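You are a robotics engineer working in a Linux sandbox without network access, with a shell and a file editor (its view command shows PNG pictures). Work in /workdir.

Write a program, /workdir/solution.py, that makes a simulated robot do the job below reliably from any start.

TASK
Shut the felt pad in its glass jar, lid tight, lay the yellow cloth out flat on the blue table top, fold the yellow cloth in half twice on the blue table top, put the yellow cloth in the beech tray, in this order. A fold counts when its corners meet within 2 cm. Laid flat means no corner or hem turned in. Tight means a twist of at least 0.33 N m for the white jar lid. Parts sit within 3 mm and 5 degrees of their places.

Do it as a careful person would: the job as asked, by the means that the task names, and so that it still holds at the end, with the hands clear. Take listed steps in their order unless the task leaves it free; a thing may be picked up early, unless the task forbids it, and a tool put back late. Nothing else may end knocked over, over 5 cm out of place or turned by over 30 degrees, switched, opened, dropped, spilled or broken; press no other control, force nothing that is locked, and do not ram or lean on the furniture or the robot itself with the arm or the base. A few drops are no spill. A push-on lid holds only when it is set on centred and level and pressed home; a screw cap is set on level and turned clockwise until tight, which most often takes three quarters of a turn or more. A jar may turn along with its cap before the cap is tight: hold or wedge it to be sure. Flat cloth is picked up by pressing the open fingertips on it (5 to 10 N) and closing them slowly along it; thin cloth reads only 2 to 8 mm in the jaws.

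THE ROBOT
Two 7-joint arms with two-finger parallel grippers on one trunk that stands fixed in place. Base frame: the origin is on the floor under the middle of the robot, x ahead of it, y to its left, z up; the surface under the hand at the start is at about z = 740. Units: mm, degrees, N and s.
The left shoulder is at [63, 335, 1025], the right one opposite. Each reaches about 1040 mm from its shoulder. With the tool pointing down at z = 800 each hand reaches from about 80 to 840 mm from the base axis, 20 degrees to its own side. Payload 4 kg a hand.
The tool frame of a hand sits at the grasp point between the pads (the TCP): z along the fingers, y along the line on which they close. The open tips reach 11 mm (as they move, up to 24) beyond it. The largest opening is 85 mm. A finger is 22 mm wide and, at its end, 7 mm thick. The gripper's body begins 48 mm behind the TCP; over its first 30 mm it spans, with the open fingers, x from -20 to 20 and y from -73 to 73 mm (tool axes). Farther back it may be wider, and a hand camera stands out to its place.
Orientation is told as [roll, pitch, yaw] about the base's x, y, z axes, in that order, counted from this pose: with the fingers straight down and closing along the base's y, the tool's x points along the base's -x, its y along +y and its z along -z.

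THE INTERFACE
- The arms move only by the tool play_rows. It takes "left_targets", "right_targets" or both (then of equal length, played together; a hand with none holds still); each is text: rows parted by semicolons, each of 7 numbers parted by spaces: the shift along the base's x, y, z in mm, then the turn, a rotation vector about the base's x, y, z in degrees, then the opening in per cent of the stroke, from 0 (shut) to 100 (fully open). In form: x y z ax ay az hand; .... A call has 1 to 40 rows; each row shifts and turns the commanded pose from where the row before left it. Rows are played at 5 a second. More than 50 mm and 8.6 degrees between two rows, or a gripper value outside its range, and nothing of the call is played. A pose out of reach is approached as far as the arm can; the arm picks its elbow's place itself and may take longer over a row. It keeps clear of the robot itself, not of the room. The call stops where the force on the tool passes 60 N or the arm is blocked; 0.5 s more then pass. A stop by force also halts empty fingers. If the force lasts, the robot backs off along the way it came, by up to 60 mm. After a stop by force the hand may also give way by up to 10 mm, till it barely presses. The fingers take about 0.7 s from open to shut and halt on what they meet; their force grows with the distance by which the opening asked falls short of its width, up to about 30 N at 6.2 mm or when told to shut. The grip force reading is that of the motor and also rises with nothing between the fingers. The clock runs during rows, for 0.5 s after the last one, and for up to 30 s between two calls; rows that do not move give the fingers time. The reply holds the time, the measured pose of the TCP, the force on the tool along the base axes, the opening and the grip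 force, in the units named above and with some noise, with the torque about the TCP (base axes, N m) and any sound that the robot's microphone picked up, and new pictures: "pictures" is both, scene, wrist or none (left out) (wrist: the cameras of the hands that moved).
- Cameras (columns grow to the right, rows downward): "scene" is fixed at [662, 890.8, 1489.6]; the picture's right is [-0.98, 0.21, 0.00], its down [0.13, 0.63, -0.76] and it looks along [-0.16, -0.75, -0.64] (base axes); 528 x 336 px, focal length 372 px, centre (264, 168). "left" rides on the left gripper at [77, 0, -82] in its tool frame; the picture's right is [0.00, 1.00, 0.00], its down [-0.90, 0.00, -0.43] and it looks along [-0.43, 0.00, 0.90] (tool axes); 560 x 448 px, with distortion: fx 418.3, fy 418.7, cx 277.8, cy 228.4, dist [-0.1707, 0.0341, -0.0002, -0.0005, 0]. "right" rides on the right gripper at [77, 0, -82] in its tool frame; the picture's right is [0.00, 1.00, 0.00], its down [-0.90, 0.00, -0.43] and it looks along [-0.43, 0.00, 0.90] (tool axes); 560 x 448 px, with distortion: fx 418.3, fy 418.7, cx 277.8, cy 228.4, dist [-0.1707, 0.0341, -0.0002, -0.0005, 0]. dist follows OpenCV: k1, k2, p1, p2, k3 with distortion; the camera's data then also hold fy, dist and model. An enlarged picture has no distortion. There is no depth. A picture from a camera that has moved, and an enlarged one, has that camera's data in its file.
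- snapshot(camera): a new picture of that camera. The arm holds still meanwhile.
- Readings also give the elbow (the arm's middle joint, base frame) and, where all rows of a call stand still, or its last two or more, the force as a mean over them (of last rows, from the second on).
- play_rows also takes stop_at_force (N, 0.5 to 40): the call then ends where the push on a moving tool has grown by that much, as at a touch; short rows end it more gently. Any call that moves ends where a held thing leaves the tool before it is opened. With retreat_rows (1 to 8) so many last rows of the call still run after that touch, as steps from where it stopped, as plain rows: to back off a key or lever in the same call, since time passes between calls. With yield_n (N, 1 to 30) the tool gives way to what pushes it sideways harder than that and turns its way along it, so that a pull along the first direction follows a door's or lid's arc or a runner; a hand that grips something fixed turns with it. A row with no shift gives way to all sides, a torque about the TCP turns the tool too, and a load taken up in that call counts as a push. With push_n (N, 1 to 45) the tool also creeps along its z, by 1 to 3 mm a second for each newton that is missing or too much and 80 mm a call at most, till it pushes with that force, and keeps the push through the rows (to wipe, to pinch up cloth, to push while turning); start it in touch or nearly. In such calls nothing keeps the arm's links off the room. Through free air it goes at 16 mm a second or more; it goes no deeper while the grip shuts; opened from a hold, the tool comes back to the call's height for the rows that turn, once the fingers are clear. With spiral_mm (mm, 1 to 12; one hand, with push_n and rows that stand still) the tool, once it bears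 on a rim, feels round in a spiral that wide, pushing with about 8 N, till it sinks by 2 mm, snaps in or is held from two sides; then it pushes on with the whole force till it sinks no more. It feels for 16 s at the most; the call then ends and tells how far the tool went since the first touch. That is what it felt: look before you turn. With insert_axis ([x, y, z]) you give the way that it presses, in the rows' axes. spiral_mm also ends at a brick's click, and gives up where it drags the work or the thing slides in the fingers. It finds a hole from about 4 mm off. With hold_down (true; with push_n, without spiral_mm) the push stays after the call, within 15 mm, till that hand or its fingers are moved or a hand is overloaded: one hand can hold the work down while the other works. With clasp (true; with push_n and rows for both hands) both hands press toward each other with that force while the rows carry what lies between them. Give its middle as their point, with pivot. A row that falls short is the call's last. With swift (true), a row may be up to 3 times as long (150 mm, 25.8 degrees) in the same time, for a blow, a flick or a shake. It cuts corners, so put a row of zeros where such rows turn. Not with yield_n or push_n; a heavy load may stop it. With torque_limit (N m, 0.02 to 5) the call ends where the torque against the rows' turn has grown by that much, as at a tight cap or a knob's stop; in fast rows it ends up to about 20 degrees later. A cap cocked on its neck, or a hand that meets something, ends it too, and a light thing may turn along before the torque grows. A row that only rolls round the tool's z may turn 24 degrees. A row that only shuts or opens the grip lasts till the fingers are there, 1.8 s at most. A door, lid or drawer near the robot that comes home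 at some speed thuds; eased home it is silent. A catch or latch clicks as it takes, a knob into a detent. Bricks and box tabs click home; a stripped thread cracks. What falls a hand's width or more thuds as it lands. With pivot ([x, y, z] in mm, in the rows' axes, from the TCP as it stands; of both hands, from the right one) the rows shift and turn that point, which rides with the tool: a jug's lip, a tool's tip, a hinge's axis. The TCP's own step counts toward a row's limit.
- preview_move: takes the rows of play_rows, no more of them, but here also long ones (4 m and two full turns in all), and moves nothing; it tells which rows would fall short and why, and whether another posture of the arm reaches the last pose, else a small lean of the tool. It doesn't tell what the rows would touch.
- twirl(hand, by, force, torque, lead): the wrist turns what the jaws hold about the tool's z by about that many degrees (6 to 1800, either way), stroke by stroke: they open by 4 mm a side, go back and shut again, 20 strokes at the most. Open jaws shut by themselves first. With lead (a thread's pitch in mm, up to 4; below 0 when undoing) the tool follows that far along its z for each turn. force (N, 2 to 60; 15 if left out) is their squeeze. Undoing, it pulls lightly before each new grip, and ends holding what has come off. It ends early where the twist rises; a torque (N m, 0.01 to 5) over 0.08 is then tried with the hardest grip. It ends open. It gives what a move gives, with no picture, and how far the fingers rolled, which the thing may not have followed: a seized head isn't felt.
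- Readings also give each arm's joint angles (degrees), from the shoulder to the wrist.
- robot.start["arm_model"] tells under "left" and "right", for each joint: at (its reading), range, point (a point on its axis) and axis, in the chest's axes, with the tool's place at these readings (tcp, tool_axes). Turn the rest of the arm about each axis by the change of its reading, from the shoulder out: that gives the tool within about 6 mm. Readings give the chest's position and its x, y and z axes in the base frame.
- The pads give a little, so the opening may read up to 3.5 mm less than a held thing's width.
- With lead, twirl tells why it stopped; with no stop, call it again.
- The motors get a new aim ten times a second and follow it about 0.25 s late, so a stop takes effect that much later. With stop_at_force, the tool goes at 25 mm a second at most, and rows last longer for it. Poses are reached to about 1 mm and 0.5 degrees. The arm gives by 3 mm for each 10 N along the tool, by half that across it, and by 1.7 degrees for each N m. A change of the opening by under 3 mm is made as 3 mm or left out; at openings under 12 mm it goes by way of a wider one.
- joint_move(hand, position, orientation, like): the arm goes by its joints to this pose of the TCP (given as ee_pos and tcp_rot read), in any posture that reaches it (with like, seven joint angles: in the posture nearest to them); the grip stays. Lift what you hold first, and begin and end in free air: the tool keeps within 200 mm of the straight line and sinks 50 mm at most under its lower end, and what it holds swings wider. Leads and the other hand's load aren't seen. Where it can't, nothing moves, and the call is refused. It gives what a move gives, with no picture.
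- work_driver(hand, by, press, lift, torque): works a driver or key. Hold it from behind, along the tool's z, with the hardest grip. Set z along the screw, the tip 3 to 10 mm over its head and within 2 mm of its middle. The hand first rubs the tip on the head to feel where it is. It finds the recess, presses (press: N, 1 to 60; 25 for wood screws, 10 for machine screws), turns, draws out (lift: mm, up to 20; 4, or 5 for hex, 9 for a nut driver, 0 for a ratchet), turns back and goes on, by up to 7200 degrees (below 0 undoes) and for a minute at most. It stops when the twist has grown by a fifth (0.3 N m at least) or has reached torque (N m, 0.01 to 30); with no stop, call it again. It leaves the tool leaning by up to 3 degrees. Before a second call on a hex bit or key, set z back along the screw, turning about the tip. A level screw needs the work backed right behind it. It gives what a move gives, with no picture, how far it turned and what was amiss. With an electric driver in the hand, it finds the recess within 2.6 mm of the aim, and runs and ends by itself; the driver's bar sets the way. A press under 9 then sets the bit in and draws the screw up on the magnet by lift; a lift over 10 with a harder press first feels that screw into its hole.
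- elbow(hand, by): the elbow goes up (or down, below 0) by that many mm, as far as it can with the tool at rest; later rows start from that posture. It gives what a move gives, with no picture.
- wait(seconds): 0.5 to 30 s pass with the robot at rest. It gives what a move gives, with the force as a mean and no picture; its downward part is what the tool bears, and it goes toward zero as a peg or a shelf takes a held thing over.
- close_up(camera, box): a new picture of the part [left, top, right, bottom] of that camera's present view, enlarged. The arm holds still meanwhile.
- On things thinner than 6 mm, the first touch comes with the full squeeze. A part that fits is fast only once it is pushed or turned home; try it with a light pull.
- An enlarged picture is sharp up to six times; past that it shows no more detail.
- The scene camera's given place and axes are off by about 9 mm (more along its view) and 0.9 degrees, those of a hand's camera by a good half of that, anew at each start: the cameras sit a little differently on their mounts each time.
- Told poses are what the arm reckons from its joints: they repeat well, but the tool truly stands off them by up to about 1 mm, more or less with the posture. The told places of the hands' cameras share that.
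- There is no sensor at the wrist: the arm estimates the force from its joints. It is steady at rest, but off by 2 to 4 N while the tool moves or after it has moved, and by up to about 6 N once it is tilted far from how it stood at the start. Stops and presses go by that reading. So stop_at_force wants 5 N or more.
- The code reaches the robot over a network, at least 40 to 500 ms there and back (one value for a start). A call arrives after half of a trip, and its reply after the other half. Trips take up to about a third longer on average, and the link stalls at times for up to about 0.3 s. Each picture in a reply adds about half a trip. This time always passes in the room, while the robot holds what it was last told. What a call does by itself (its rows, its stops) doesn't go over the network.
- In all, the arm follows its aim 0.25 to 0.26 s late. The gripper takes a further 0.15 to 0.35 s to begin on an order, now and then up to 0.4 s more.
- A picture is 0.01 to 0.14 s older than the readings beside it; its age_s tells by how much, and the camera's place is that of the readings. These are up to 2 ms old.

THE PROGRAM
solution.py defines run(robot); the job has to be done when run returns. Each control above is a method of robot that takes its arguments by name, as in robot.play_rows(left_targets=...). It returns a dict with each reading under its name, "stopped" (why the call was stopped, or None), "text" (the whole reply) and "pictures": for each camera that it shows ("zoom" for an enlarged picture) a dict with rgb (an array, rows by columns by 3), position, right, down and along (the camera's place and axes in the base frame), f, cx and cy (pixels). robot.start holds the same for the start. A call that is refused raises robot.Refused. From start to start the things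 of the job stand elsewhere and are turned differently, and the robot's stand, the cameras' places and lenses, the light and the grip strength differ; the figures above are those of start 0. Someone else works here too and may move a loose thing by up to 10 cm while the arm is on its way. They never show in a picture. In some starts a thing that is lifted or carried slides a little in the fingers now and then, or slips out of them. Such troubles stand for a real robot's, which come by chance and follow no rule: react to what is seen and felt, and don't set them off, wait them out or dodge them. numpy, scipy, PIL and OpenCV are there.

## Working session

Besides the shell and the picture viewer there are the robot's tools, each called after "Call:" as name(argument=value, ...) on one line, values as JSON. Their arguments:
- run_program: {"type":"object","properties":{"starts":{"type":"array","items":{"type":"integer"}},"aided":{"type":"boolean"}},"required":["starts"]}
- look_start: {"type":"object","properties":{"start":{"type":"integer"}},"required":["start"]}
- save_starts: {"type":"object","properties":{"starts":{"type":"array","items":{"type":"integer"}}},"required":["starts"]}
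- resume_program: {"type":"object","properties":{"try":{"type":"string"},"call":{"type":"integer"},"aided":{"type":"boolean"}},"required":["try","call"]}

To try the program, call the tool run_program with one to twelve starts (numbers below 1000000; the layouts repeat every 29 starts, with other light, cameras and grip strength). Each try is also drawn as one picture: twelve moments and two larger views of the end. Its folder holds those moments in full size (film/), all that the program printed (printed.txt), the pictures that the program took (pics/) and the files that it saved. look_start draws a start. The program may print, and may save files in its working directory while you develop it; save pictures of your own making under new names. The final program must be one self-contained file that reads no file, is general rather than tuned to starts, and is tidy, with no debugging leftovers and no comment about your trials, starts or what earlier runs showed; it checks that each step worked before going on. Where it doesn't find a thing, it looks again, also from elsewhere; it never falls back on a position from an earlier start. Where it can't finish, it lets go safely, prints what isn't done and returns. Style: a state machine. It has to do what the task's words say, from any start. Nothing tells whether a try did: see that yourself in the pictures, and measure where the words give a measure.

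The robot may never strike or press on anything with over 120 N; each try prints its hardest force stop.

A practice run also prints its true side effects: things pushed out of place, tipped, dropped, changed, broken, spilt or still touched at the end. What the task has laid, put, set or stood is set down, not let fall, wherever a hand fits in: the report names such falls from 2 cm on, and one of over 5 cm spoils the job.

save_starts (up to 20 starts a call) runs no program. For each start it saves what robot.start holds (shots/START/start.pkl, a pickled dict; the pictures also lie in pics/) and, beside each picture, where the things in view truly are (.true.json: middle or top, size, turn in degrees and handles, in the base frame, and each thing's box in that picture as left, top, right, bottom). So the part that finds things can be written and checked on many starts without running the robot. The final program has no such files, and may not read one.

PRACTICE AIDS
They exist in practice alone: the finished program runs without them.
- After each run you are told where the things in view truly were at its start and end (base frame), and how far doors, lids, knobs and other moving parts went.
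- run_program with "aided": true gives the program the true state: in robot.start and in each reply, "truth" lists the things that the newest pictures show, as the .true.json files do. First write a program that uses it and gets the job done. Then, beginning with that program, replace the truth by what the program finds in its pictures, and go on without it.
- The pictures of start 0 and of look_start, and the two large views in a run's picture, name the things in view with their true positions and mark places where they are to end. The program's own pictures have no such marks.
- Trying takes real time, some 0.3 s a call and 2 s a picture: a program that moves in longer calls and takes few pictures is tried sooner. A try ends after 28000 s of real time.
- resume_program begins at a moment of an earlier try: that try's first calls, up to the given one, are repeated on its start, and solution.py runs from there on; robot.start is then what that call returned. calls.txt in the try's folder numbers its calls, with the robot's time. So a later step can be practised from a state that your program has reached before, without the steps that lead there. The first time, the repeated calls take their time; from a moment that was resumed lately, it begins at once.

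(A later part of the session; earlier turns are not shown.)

View /workdir/out/m.png

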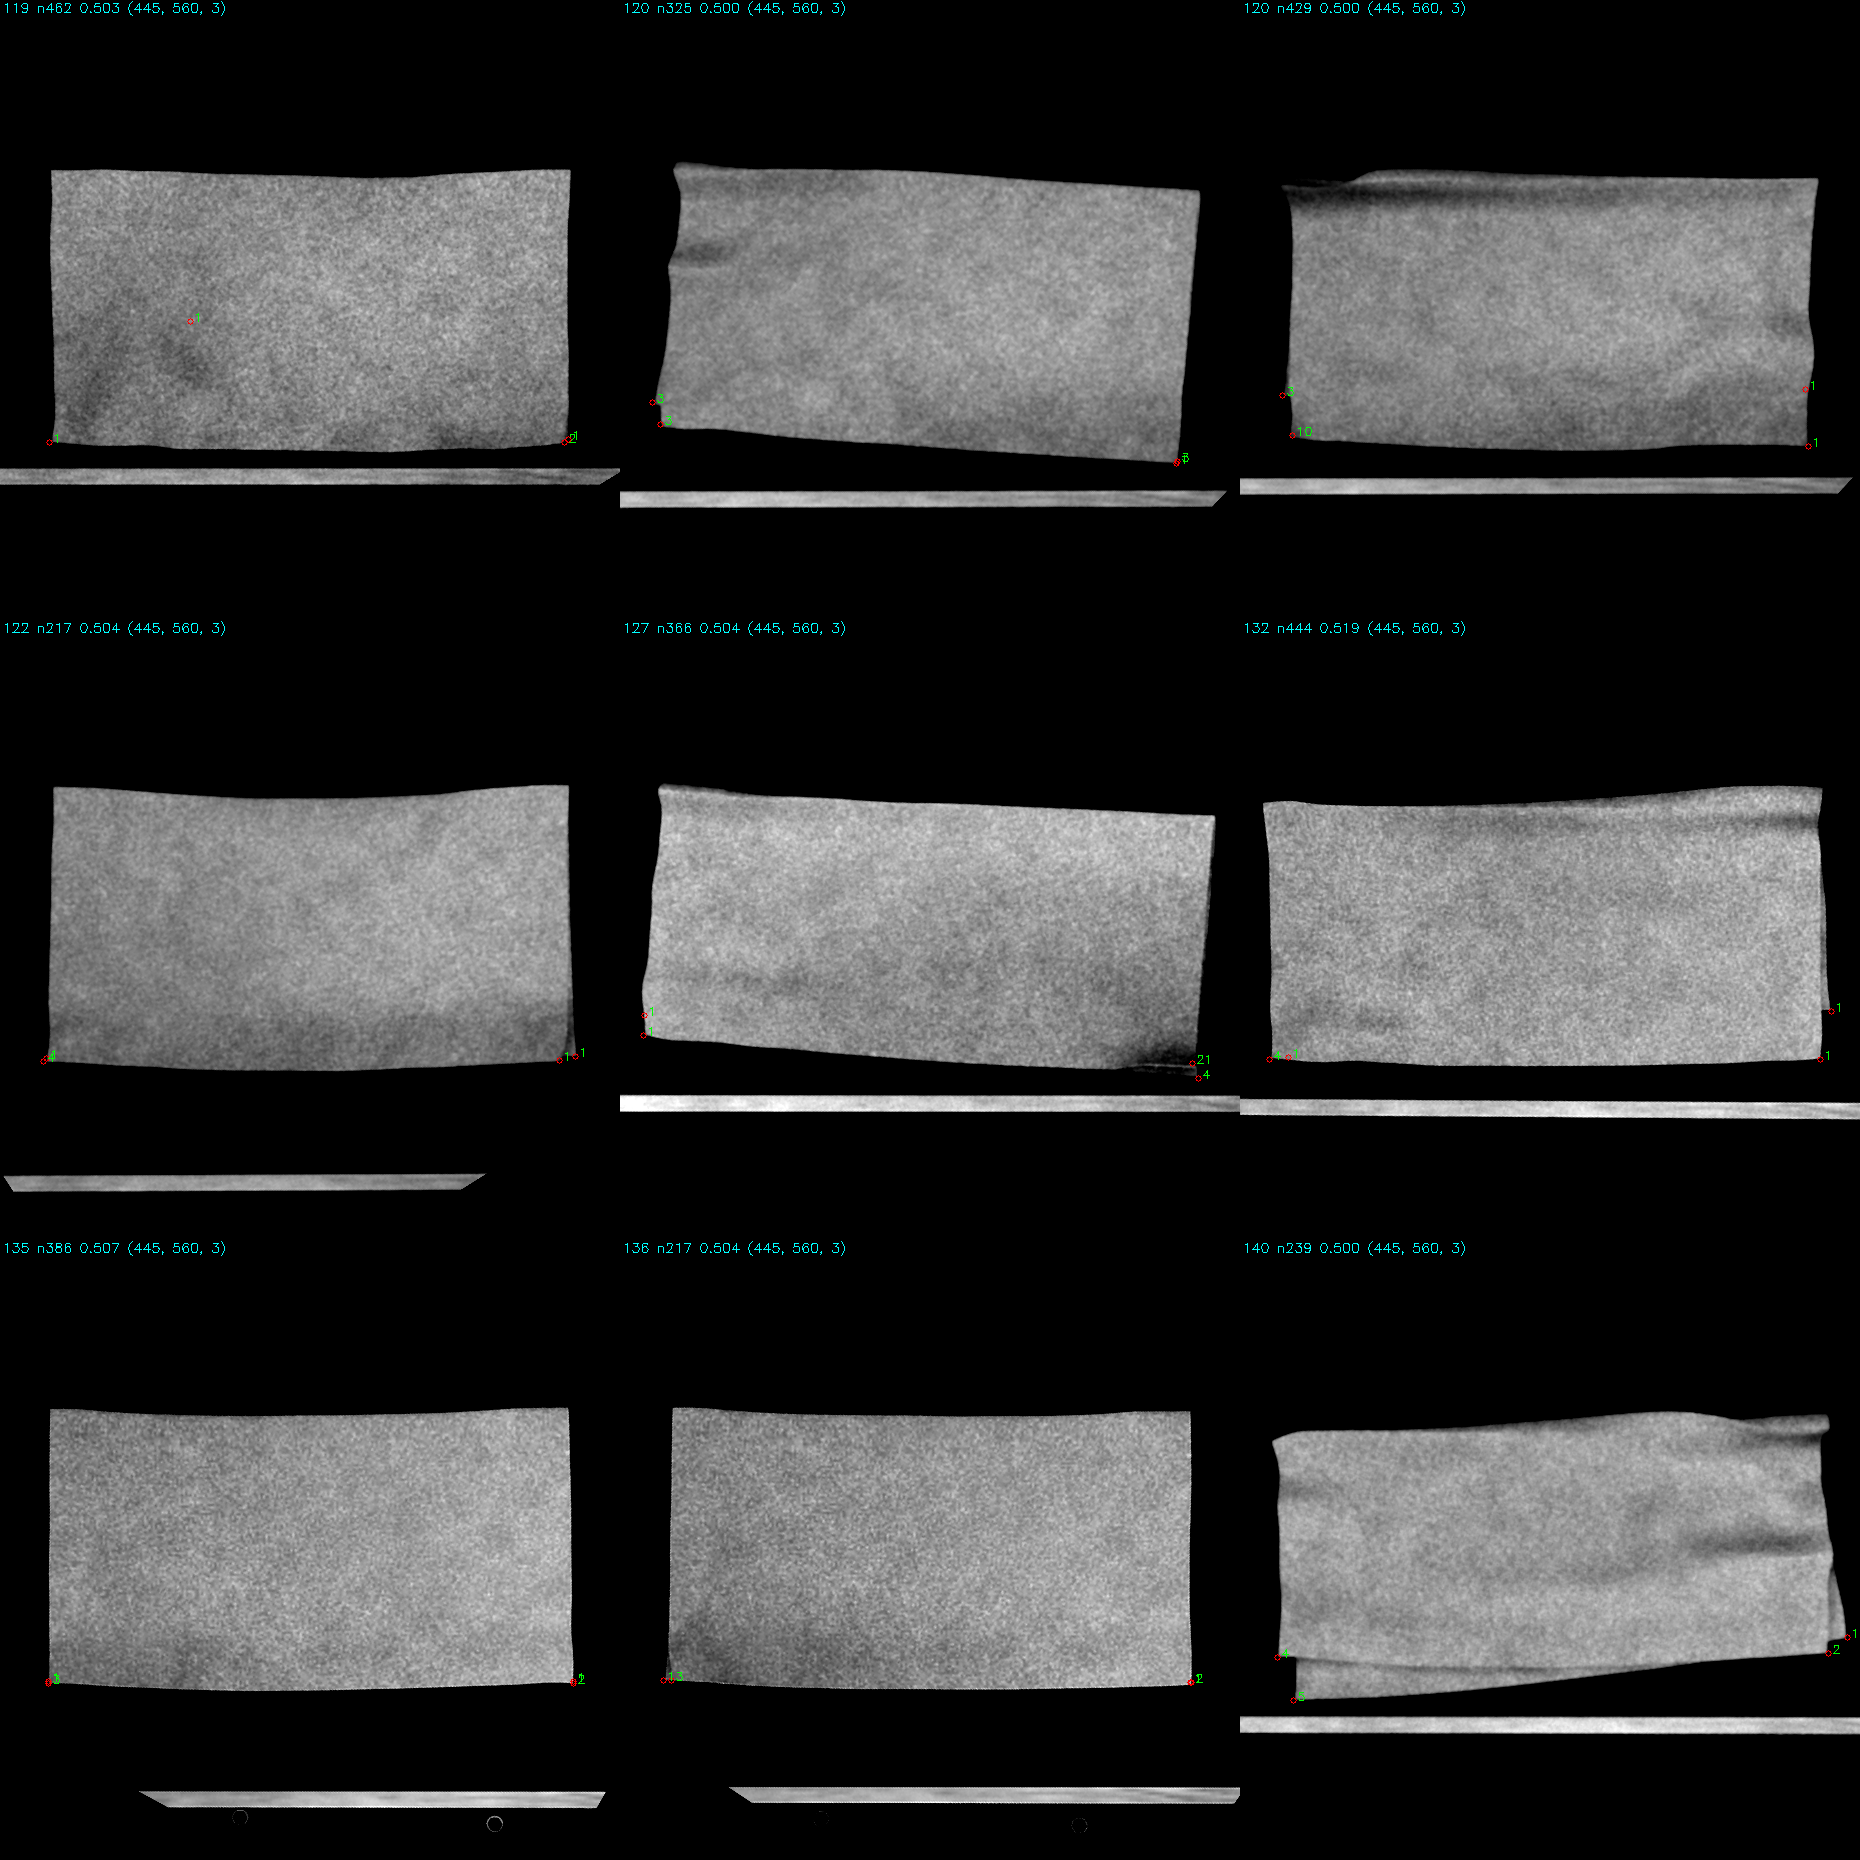

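```bash
cd /workdir && wc -l src/*.py && cat src/d_plan.py
```

```text
   416 src/a_base.py
   143 src/b_view.py
   124 src/c_shape.py
   418 src/d_plan.py
   137 src/dev.py
   204 src/e_cell.py
   105 src/exp1.py
    37 src/exp10.py
    62 src/exp11.py
    45 src/exp12.py
    19 src/exp13.py
    32 src/exp14.py
    41 src/exp15.py
    22 src/exp16.py
    14 src/exp17.py
    49 src/exp18.py
    27 src/exp19.py
    98 src/exp2.py
    35 src/exp20.py
    32 src/exp3.py
     6 src/exp4.py
    10 src/exp5.py
    19 src/exp6.py
    16 src/exp7.py
    24 src/exp8.py
    27 src/exp9.py
    32 src/explib.py
    55 src/explib4.py
   277 src/f_jar.py
   433 src/g_cloth.py
   167 src/h_job.py
     5 src/p.py
  3131 total


# ---------------------------------------------------------------- planning a lay

WIDE = 78.0  # the opening for two layers: only a tall ridge keeps the inner one in
LEAN, INSET = -99.0, 17.0
HEM = 66.0  # the cloth between its edge and the inner finger
SCOOP = 35.0  # how much of the folded cloth the fingers scoop up
TRAIL = 145.0  # how far behind the hand the point lies that drawn cloth turns about
ROLL, CREST, TUG = 12.0, 100.0, 100.0
TAUT = 378.0  # the most that the hands go apart to pull an edge taut
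LEANS = [(a, b) for a in range(-72, 73, 12) for b in range(-60, 61, 12) if np.hypot(a, b) < 74]


@dataclass
class Pinch(Pose):
    """Open fingertips on the cloth at a corner: the way that they gather it, how far the hand follows,
    the place where they end up holding it, and that point of the tool."""
    corner: Corner = None
    closing: np.ndarray = None
    gather: float = 0.0
    point: np.ndarray = None
    tip: np.ndarray = None

    def gathered(self, pose, gap):
        """Where the hand that stands at `pose` is to be when its fingers have closed to `gap`."""
        tips = pose.p + pose.axes @ [self.tip[0], 0.0, tip_length(self.corner.opening)] + at(self.closing * self.gather, 0.0)
        return Pose(tips, pose.heading, pose.lean + self.closing * self.corner.roll).carrying([self.tip[0], 0.0, tip_length(gap)])


def pinch_offers(corner, outline, sense, fussy):
    """Ways to pinch the cloth at a corner, with the camera to one side (sense 1 or -1) of the closing line.
    The hand leans only across that line, so that both fingertips touch."""
    slides = sorted(itertools.product(range(0, 61, 6), range(0, 31, 6)), key=norm)
    half = corner.opening / 2
    gather = (half - 7.0) * (corner.outer > -half)
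    offers = []
    for angle in corner.angle + np.array([0.0, 9.0, -9.0] if corner.exact else [0.0, 15.0, -15.0, 30.0, -30.0, 45.0, -45.0, 67.0, -67.0, 90.0]):
        c, s = ray(angle)
        closing = c * corner.inward + s * corner.along
        first = corner.point + corner.along * (corner.inset + abs(s) * half) + corner.inward * (corner.outer + abs(c) * half)
        spots = (first + a * corner.along + b * corner.inward for a, b in slides)
        spot = next((p for p in spots if corner.exact or min(outline.depth(p + k * closing * half) for k in (-1, 1)) > 2.0), None)
        if spot is None:
            continue
        heading = bearing(closing) + 90.0 * sense
        for tilt in np.arange(-48.0, 49.0, 8.0):
            if corner.loose and tilt * ray(heading) @ corner.along < LEAN:
                continue
            edge = -11.0 * np.sign(tilt)
            cost = 0.5 * abs(tilt) + (6.0 if corner.exact else fussy) * abs(angle - corner.angle) + 0.5 * norm(spot - first)
            pinch = Pinch(at(spot, TOP + 1.0), heading, ray(heading) * tilt + closing * corner.roll / 2, cost, corner, closing, gather,
                          spot + closing * gather, np.array([edge, 0.0, tip_length(0.0)]))
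            offers.append(pinch.carrying([edge, 0.0, tip_length(corner.opening)]))
    return offers


def pinches(table, corners, outline, fussy):
    """All the sets of pinches, by hand, with which one or two corners can be taken."""
    offers = [{sense: pinch_offers(corner, outline, sense, fussy) for sense in (1, -1)} for corner in corners]
    found = (table.choose({side: offer[sense] for side, offer, sense in zip(sides, offers, senses)}, corners[0].opening)
             for sides in itertools.permutations(SIDES, len(corners))
             for senses in itertools.product((1, -1), repeat=len(corners)))
    return [holds for holds in found if holds]


def cost_of(poses):
    return sum(pose.cost for pose in poses.values())


def unwinds(first, second):
    """Whether a wrist would have to go the long way round between two sets of poses."""
    return any(abs(spin(side, second[side]) - spin(side, pose)) > 150.0 for side, pose in first.items())


@dataclass
class Lane:
    """Where cloth is laid: the hands start above `start` and go along `way`; its trailing edge ends at `edge`."""
    start: np.ndarray
    edge: np.ndarray
    way: np.ndarray
    over_edge: bool
    cost: float


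# The last marks of a lay: how far short of its end, the height, the room for the fingers to open, and their pitch.
# A held hem is set down backward, so that it can't tuck itself under; a crease is set down with the fingers off it.
PLAIN = ((20.0, 34.0, 0.0, 0.0), (0.0, 5.0, PINCH, 0.0))
HEM_OUT = ((33.0, 60.0, 0.0, 36.0), (41.0, 30.0, 0.0, 36.0), (68.0, 6.0, 1.0, 36.0), (13.0, 5.0, PINCH, 0.0))
CREASE_OUT = ((20.0, 34.0, 0.0, -48.0), (0.0, 5.0, 1.0, -48.0))


@dataclass
class Lay:
    """What is to be done with the cloth: it is `length` long, `head` of it in the fingers or ahead of them, and `width`
    wide, and is to lie within `area`; the hands may first pull it taut, `span` apart at the most.
    `fussy` is the cost of a pinch that is turned, `flip` that of landing upside down, `inland` that of a lane that
    doesn't cross the front edge; on such a lane the cloth's end is drawn over the top for one of the `drags`."""
    area: Patch
    length: float
    width: float
    head: float = HEM
    span: float = 0.0
    fussy: float = 1.0
    flip: float = 10.0
    inland: float = 23.0
    drags: tuple = (90.0, 50.0, 20.0)
    landing: tuple = PLAIN

    @property
    def tail(self):
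        return self.length - self.head

    @property
    def whole(self):
        return self.landing is HEM_OUT

    @property
    def folding(self):
        return self.landing is CREASE_OUT

    def lanes(self, table):
        area = self.area
        for angle in np.arange(0.0, 360.0, 22.5):
            way = turned(area.u, angle)
            over_edge = bool(way @ table.v > 0.99)
            for drag in (0.0,) if over_edge else self.drags:
                length = self.length + drag
                slack = area.half - (np.abs(ray(angle)) * length + np.abs(ray(angle + 90.0)) * self.width) / 2
                if slack.min() < 0.0:
                    continue
                for u, v in itertools.product(*(np.linspace(-s, s, 1 + 2 * int(np.ceil(s / 70))) for s in slack)):
                    edge = area.point(u, v) - way * (length / 2 - drag)
                    back = table.local(edge)[1] + table.half[1] + 22.0 if over_edge else drag or 115.0
                    awkward = 70.0 * max(0.0, -way @ table.v) + 0.1 * abs((edge + way * self.length)[1])
                    cost = 0.0 if over_edge else self.inland + 0.3 * (self.drags[0] - drag) + awkward * self.whole
                    cost += 8.0 * (np.abs([u, v]) >= slack).sum()
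                    yield Lane(edge - way * back, edge, way, over_edge, cost + 0.01 * np.hypot(u, v))


@dataclass
class Carry:
    """Cloth in one or both hands. The line between them is to be turned by `turn`, and made `spread` times as long."""
    table: Table
    holds: dict
    turn: float
    spread: float = 1.0

    @property
    def middle(self):
        return np.mean([hold.point for hold in self.holds.values()], axis=0)

    @property
    def span(self):
        return 2.0 * norm(next(iter(self.holds.values())).point - self.middle)

    def points(self, middle, short=0.0):
        """The places of the hands round a middle, with `short` degrees of the turn still to come."""
        return {side: middle + turned(hold.point - self.middle, self.turn - short) * self.spread
                for side, hold in self.holds.items()}

    def poses(self, points, z, short=0.0, opening=0.0, pitch=(0.0, 0.0)):
        """Poses that hold the cloth at these points, the fingers pointing as nearly `pitch` off straight down as may be.
        With an opening, they are to let go there: the fingertips' lowest corner is at z, and either finger has that much room."""
        offers, touching = {}, opening > 0.0
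        for side, hold in self.holds.items():
            heading = hold.heading + self.turn - short
            first = hold.lean @ ray(hold.heading)
            wanted = norm(pitch) * np.sign(pitch @ left_of(ray(heading)))
            offers[side] = []
            for a, b in LEANS:
                if hold.corner.loose and a * np.sign(first) < LEAN - 5.0:
                    continue
                cost = 0.5 * abs(a) + 0.2 * abs(a - first) + (1.5 if touching else 0.7) * abs(b - wanted)
                pose = Pose(at(points[side], z), heading, turned(np.array([a, b], float), heading), cost)
                rise = 11.0 * abs(pose.axes[2, 0]) + hold.tip[0] * pose.axes[2, 0] + 8.0 * abs(pose.axes[2, 1])
                offers[side].append(pose.carrying(hold.tip - pose.axes[2] * rise * touching))
        return self.table.choose(offers, 2.0 * opening)

    def route(self, marks):
        """Poses for each of the marks, or None if one is out of reach or a wrist would have to unwind on the way."""
        found = []
        for mark in marks:
            poses = self.poses(*mark)
            if not poses or found and unwinds(found[-1], poses):
                return None
            found.append(poses)
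        return found

    def lift(self, hub, lay):
        """Up from the top and round, till the cloth hangs free over the hub."""
        height = lay.tail + 70.0
        parts = np.linspace(0.0, 1.0, 2 + int(abs(self.turn) / 30.0 + 1.0))
        return self.route((self.points(self.middle + (hub - self.middle) * part, short),
                           TOP + 80.0 + (height - 80.0) * min(1.0, 1.6 * part), short)
                          for part, short in zip(parts, self.turn * (1.0 - parts)))

    def iron(self, hub, lane, lay):
        """From hanging free over the hub, a detour that draws the cloth's end over the front edge, to open tucks."""
        table, height = self.table, TOP + lay.tail + 70.0
        short = wrap(bearing(lane.way) - bearing(table.v))
        for aside, reach in itertools.product((0.0, -60.0, 60.0, 120.0, 180.0), (250.0, 200.0)):
            front = table.point(table.local(lay.area.centre)[0] + aside, -table.half[1] - 22.0)
            over = front + table.v * reach
            marks = [(hub, height, 0.0), ((hub + front) / 2, height, 0.5), (front, height, 1.0), (front, TOP + 200.0, 1.0),
                     (over, TOP + 90.0, 1.0), (over, TOP + 220.0, 1.0), ((over + hub) / 2, height, 1.0), (hub, height, 0.5), (hub, height, 0.0)]
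            route = self.route((self.points(xy, short * part), z, short * part) for xy, z, part in marks)
            if route:
                return route
        return []

    def run(self, lane, lay):
        """From hanging free, down along the lane to the floor. The cloth's end brushes the floor first, or its edge."""
        if lane.over_edge:
            hang = min(200.0, lay.tail - 50.0)
            marks = [(0.0, hang), (0.85 * hang, lay.landing[0][1] + 6.0)]
        elif lay.folding:
            marks = [(0.0, lay.tail + 20.0), (norm(lane.edge - lane.start) - 30.0, lay.tail - 10.0)]
        else:
            marks = [(0.0, lay.tail + 12.0), (60.0, lay.tail - 18.0)]
        marks = [(self.points(lane.start + lane.way * gone), TOP + z) for gone, z in [(0.0, lay.tail + 70.0), *marks]]
        return self.route(marks + [(self.points(lane.edge + lane.way * (lay.tail - short)), TOP + z, 0.0, room, lane.way * pitch)
                                   for short, z, room, pitch in lay.landing])


def strain(side, xy):
    """Roughly how many degrees the hand has to lean to get there."""
    return max(0.0, norm(xy - SHOULDER[side][:2]) - 660.0) / 5.0


@dataclass(eq=False)
class Plan:
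    lay: Lay
    carry: Carry
    lane: Lane
    hub: np.ndarray
    flipped: bool
    cost: float
    lift: list = None
    run: list = None

    def __lt__(self, other):
        return self.cost < other.cost

    @property
    def wide(self):
        """The carry with the hands as far apart as they may come."""
        return replace(self.carry, spread=max(1.0, self.lay.span / max(self.carry.span, 1.0)))


def drafts(table, zone, outline, corners, lay):
    """Pairings of pinches and lanes, with a first guess of their cost.
    A held hem comes out flat only if it lands the same side up as it lay, and not flipped."""
    spots, lanes = zone.grid(30.0, -110.0).reshape(-1, 2), list(lay.lanes(table))
    for holds in pinches(table, corners, outline, lay.fussy):
        points = [hold.point for hold in holds.values()]
        body = corners[0].inward if len(points) == 1 else left_of(unit(points[1] - points[0]))
        body = body * np.copysign(1.0, body @ (outline.middle - points[0]))
        hub = min(spots, key=lambda xy: max(norm(xy - SHOULDER[side][:2]) for side in holds) + 0.3 * norm(xy - zone.centre))
        for lane, flipped in itertools.product(lanes, (False, True)):
            turn = wrap(bearing(-lane.way) - bearing(body) + 180.0 * flipped)
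            cost = cost_of(holds) + lane.cost + abs(turn) / 9.0 + lay.flip * flipped
            plan = Plan(lay, Carry(table, holds, turn), lane, hub, flipped, cost)
            strains = [strain(side, xy) for middle in (lane.start, lane.edge + lane.way * lay.tail)
                       for side, xy in plan.wide.points(middle).items()]
            if max(strains) < 75.0 and (len(points) == 1 or abs(turn) < 140.0):
                yield replace(plan, cost=plan.cost + 0.5 * sum(strains))


def repriced(plans, surcharge, patience):
    """The plans, which come cheapest first, in the order that they have with a surcharge; None rules a plan out.
    The cheapest so far is given out at the latest when `patience` of them are waiting."""
    waiting = []
    for plan in plans:
        while waiting and (waiting[0].cost <= plan.cost or len(waiting) > patience):
            yield heapq.heappop(waiting)
        more = surcharge(plan)
        if more is not None:
            plan.cost += more
            heapq.heappush(waiting, plan)
    yield from sorted(waiting)


def plans_to_lay(table, zone, outline, corners, lay, after=lambda plan: 0.0):
    """Ways to take the cloth by the corners and lay it, the cheapest first. `after` tells what a plan costs later on."""
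    lifts = {}

    def work_out(plan):
        wide, key = plan.wide, (id(plan.carry.holds), round(plan.carry.turn))
        if key not in lifts:
            lift = wide.poses(wide.points(plan.hub), TOP + lay.tail + 70.0) and plan.carry.lift(plan.hub, lay)
            lifts[key] = lift, 50.0 * bool(lift and lay.whole and not plan.lane.over_edge and not wide.iron(plan.hub, plan.lane, lay))
        plan.lift, unironed = lifts[key]
        plan.run = plan.lift and wide.run(plan.lane, lay)
        if not plan.run or unwinds(plan.lift[-1], plan.run[0]):
            return None
        if lay.folding and max(pose.lean @ plan.lane.way for pose in plan.run[-1].values()) > -20.0:
            return None
        return (1.0 if lay.folding else 0.5) * cost_of(plan.run[-1]) + unironed

    plans = repriced(sorted(drafts(table, zone, outline, corners, lay)), after, 1000)
    return repriced(itertools.islice(plans, 400), work_out, 14)


def whole_lay(zone, corners, span):
    """The lay for cloth that is held by both ends of one edge, which is to leave it flat."""
    width = min(CLOTH, key=lambda side: abs(side - norm(corners[0].point - corners[1].point)))
    return Lay(zone, CLOTH.sum() - width, max(width, span), corners[0].outer + corners[0].opening + 9.0, span, flip=100.0, inland=80.0,
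               landing=HEM_OUT)


def edge_costs(table, zone):
    """The bearings that the edges of a flat cloth face, and what it costs to lay the cloth out by each edge."""
    corners, found = Patch(zone.point(0.0, -15.0), zone.u, CLOTH / 2).corners, []
    for k in range(4):
        ends = side_corners(corners, k)
        plans = plans_to_lay(table, zone, Outline.through(corners), ends, whole_lay(zone, ends, TAUT),
                             lambda plan: None if plan.flipped else 0.0)
        found.append((bearing(-ends[0].inward), next((plan.cost for plan in plans), 450.0)))
    return np.transpose(found)


def middle_line(corners, k, crease=None):
    """The two ends of the line that halves the k-th side of a rectangle and the opposite one, to be pinched astride.
    If the cloth has a crease toward some way, its layers are loose at the other end."""
    ends = [(corners[i] + corners[(i + 1) % 4]) / 2 for i in (k, (k + 2) % 4)]
    along = unit(ends[1] - ends[0])
    loose = [crease is not None and way @ crease > 0.0 for way in (along, -along)]
    opening = PINCH if crease is None else WIDE
    return [Corner(end, way, left_of(along), 0.0, INSET if free else 11.0, -opening / 2, True, opening, crease is not None, free)
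            for end, way, free in zip(ends, (along, -along), loose)]


def plans_to_fold(table, zone, tray, outline, k, crease):
    """Ways to halve the k-th side of the cloth, the cheapest first, with a look ahead to the next step: the pinch for
    the second fold, or if there is a crease already, the way into the tray."""
    corners, costs = outline.corners(), {}
    lengths = sides_of(corners)
    length, width = lengths[[k, k - 2]].mean() / 2, lengths[[k - 1, k - 3]].mean()

    def next_step(plan):
        lane = plan.lane
        key = tuple(np.round(np.concatenate([lane.edge / 30.0, lane.way * 10.0])))
        if key not in costs and crease is None:
            strip = Patch(lane.edge + lane.way * length / 2, left_of(lane.way), np.array([width, length]) / 2).corners
            costs[key] = min(map(cost_of, pinches(table, middle_line(strip, 0, lane.way), Outline(strip), 3.0)), default=500.0)
        elif key not in costs:
            hitch = lane.edge + lane.way * (length - SCOOP + TUG)
            found = tows(table, tray, hitch, lane.way, length) if zone.margin(hitch + lane.way * (SCOOP + 25.0)) > 0.0 else ()
            costs[key] = min((tow.cost for tow in found), default=500.0) + 150.0 * lane.over_edge
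        return costs[key]

    ends = middle_line(corners, k, crease)
    lay = Lay(zone, length, width, ends[0].opening / 2, flip=0.0, drags=(180.0, 140.0, 100.0), landing=CREASE_OUT)
    return plans_to_lay(table, zone, outline, ends, lay, next_step)


@dataclass
class Tow:
    """The places of a hand that draws the folded cloth along, its heights, and by how much the cloth has turned at each."""
    places: np.ndarray
    heights: np.ndarray
    turns: np.ndarray
    cost: float = 0.0


def tugs(hitch, crease, _):
    """A short pull straight on."""
    yield Tow(hitch + np.outer([0.5 * TUG, TUG - 10.0, TUG], crease), TOP + np.array([24.0, 24.0, 7.0]), np.zeros(3))


def tow_to(goal, way, hitch, crease, lead, ahead):
    """The places of a hand that draws the cloth, never pushing it, to arrive along `way`, and the cloth's heading at each.
    It goes `lead` steps straight on, and then aims at the line of arrival, so many mm `ahead`."""
    places, headings = [hitch], [bearing(crease)]
    while (goal - places[-1]) @ way > 1.0 and len(places) < 24:
        aim = goal - way * max(0.0, (goal - places[-1]) @ way - ahead)
        off = np.clip(wrap(bearing(aim - places[-1]) - headings[-1]), -85.0, 85.0) * (len(places) > lead)
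        step = ray(headings[-1] + off) * min(40.0, norm(goal - places[-1]))
        places.append(places[-1] + step)
        headings.append(headings[-1] + wrap(bearing(step + ray(headings[-1]) * TRAIL) - headings[-1]))
    return np.array(places[1:]), np.array(headings[1:])


def tows(top, tray, hitch, crease, length):
    """The ways into the tray, for cloth that is held at `hitch` and trails `length` back from its crease."""
    for way in (tray.u, tray.v, -tray.u, -tray.v):
        rim, goal = tray.centre - way * TRAY_HALF.mean(), tray.centre + way * (length / 2 - SCOOP + 5.0)
        if (rim - hitch) @ way < 20.0 or way @ top.u < 0.6:
            continue
        for lead, ahead in itertools.product(range(5), (50.0, 100.0, 200.0)):
            places, headings = tow_to(goal, way, hitch, crease, lead, ahead)
            over = int(np.argmax((places - rim) @ way > 0.0))
            skew, aside = abs(wrap(headings[over] - bearing(way))), abs((places[over] - rim) @ left_of(way))
            turns = headings - bearing(crease)
            if norm(places[-1] - goal) < 1.0 and skew < 35.0 and aside < 25.0 and top.margin(places) > 40.0:
                rising = np.interp([tray.margin(xy) for xy in places], [-120.0, -45.0], [24.0, CREST])
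                heights = TOP + np.minimum(rising, np.interp(np.linalg.norm(places - goal, axis=1), [0.0, 150.0], [40.0, CREST]))
                heights[-1] = TRAY_FLOOR + 7.0
                yield Tow(places, heights, turns, 0.4 * np.abs(np.diff(turns, prepend=0.0)).sum() + skew + aside + 0.5 * len(places))


def routes_to_tow(table, outline, crease, tows_from):
    """Pinches at the middle of the last crease, with routes along the tows and the way that the cloth then points; the
    cheapest first. The cloth never hangs free, for then its inner layer would slide out."""
    corners, found = outline.corners(), []
    k = min(range(4), key=lambda k: side_corners(corners, k)[0].inward @ crease)
    ends, length = side_corners(corners, k), sides_of(corners)[[k - 1, k - 3]].mean()
    middle = replace(ends[0], point=(ends[0].point + ends[1].point) / 2, inset=0.0, outer=SCOOP - PINCH, exact=True, layered=True, roll=ROLL)
    for holds in pinches(table, [middle], outline, 1.0):
        (side, hold), = holds.items()
        for tow in sorted(tows_from(hold.point, -hold.closing, length), key=lambda tow: tow.cost)[:4]:
            carry = Carry(table, holds, tow.turns[-1])
            marks = [({side: xy}, z, carry.turn - turn) for xy, z, turn in zip(tow.places, tow.heights, tow.turns)]
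            route = carry.route([({side: hold.point}, max(TOP + 20.0, tow.heights[0] - 30.0), carry.turn), *marks[:-1], (*marks[-1], 34.0)])
            if route:
                found.append((hold.cost + tow.cost + np.mean([cost_of(poses) for poses in route]), holds, route, turned(-hold.closing, carry.turn)))
    return [item[1:] for item in sorted(found, key=lambda item: item[0])]
```

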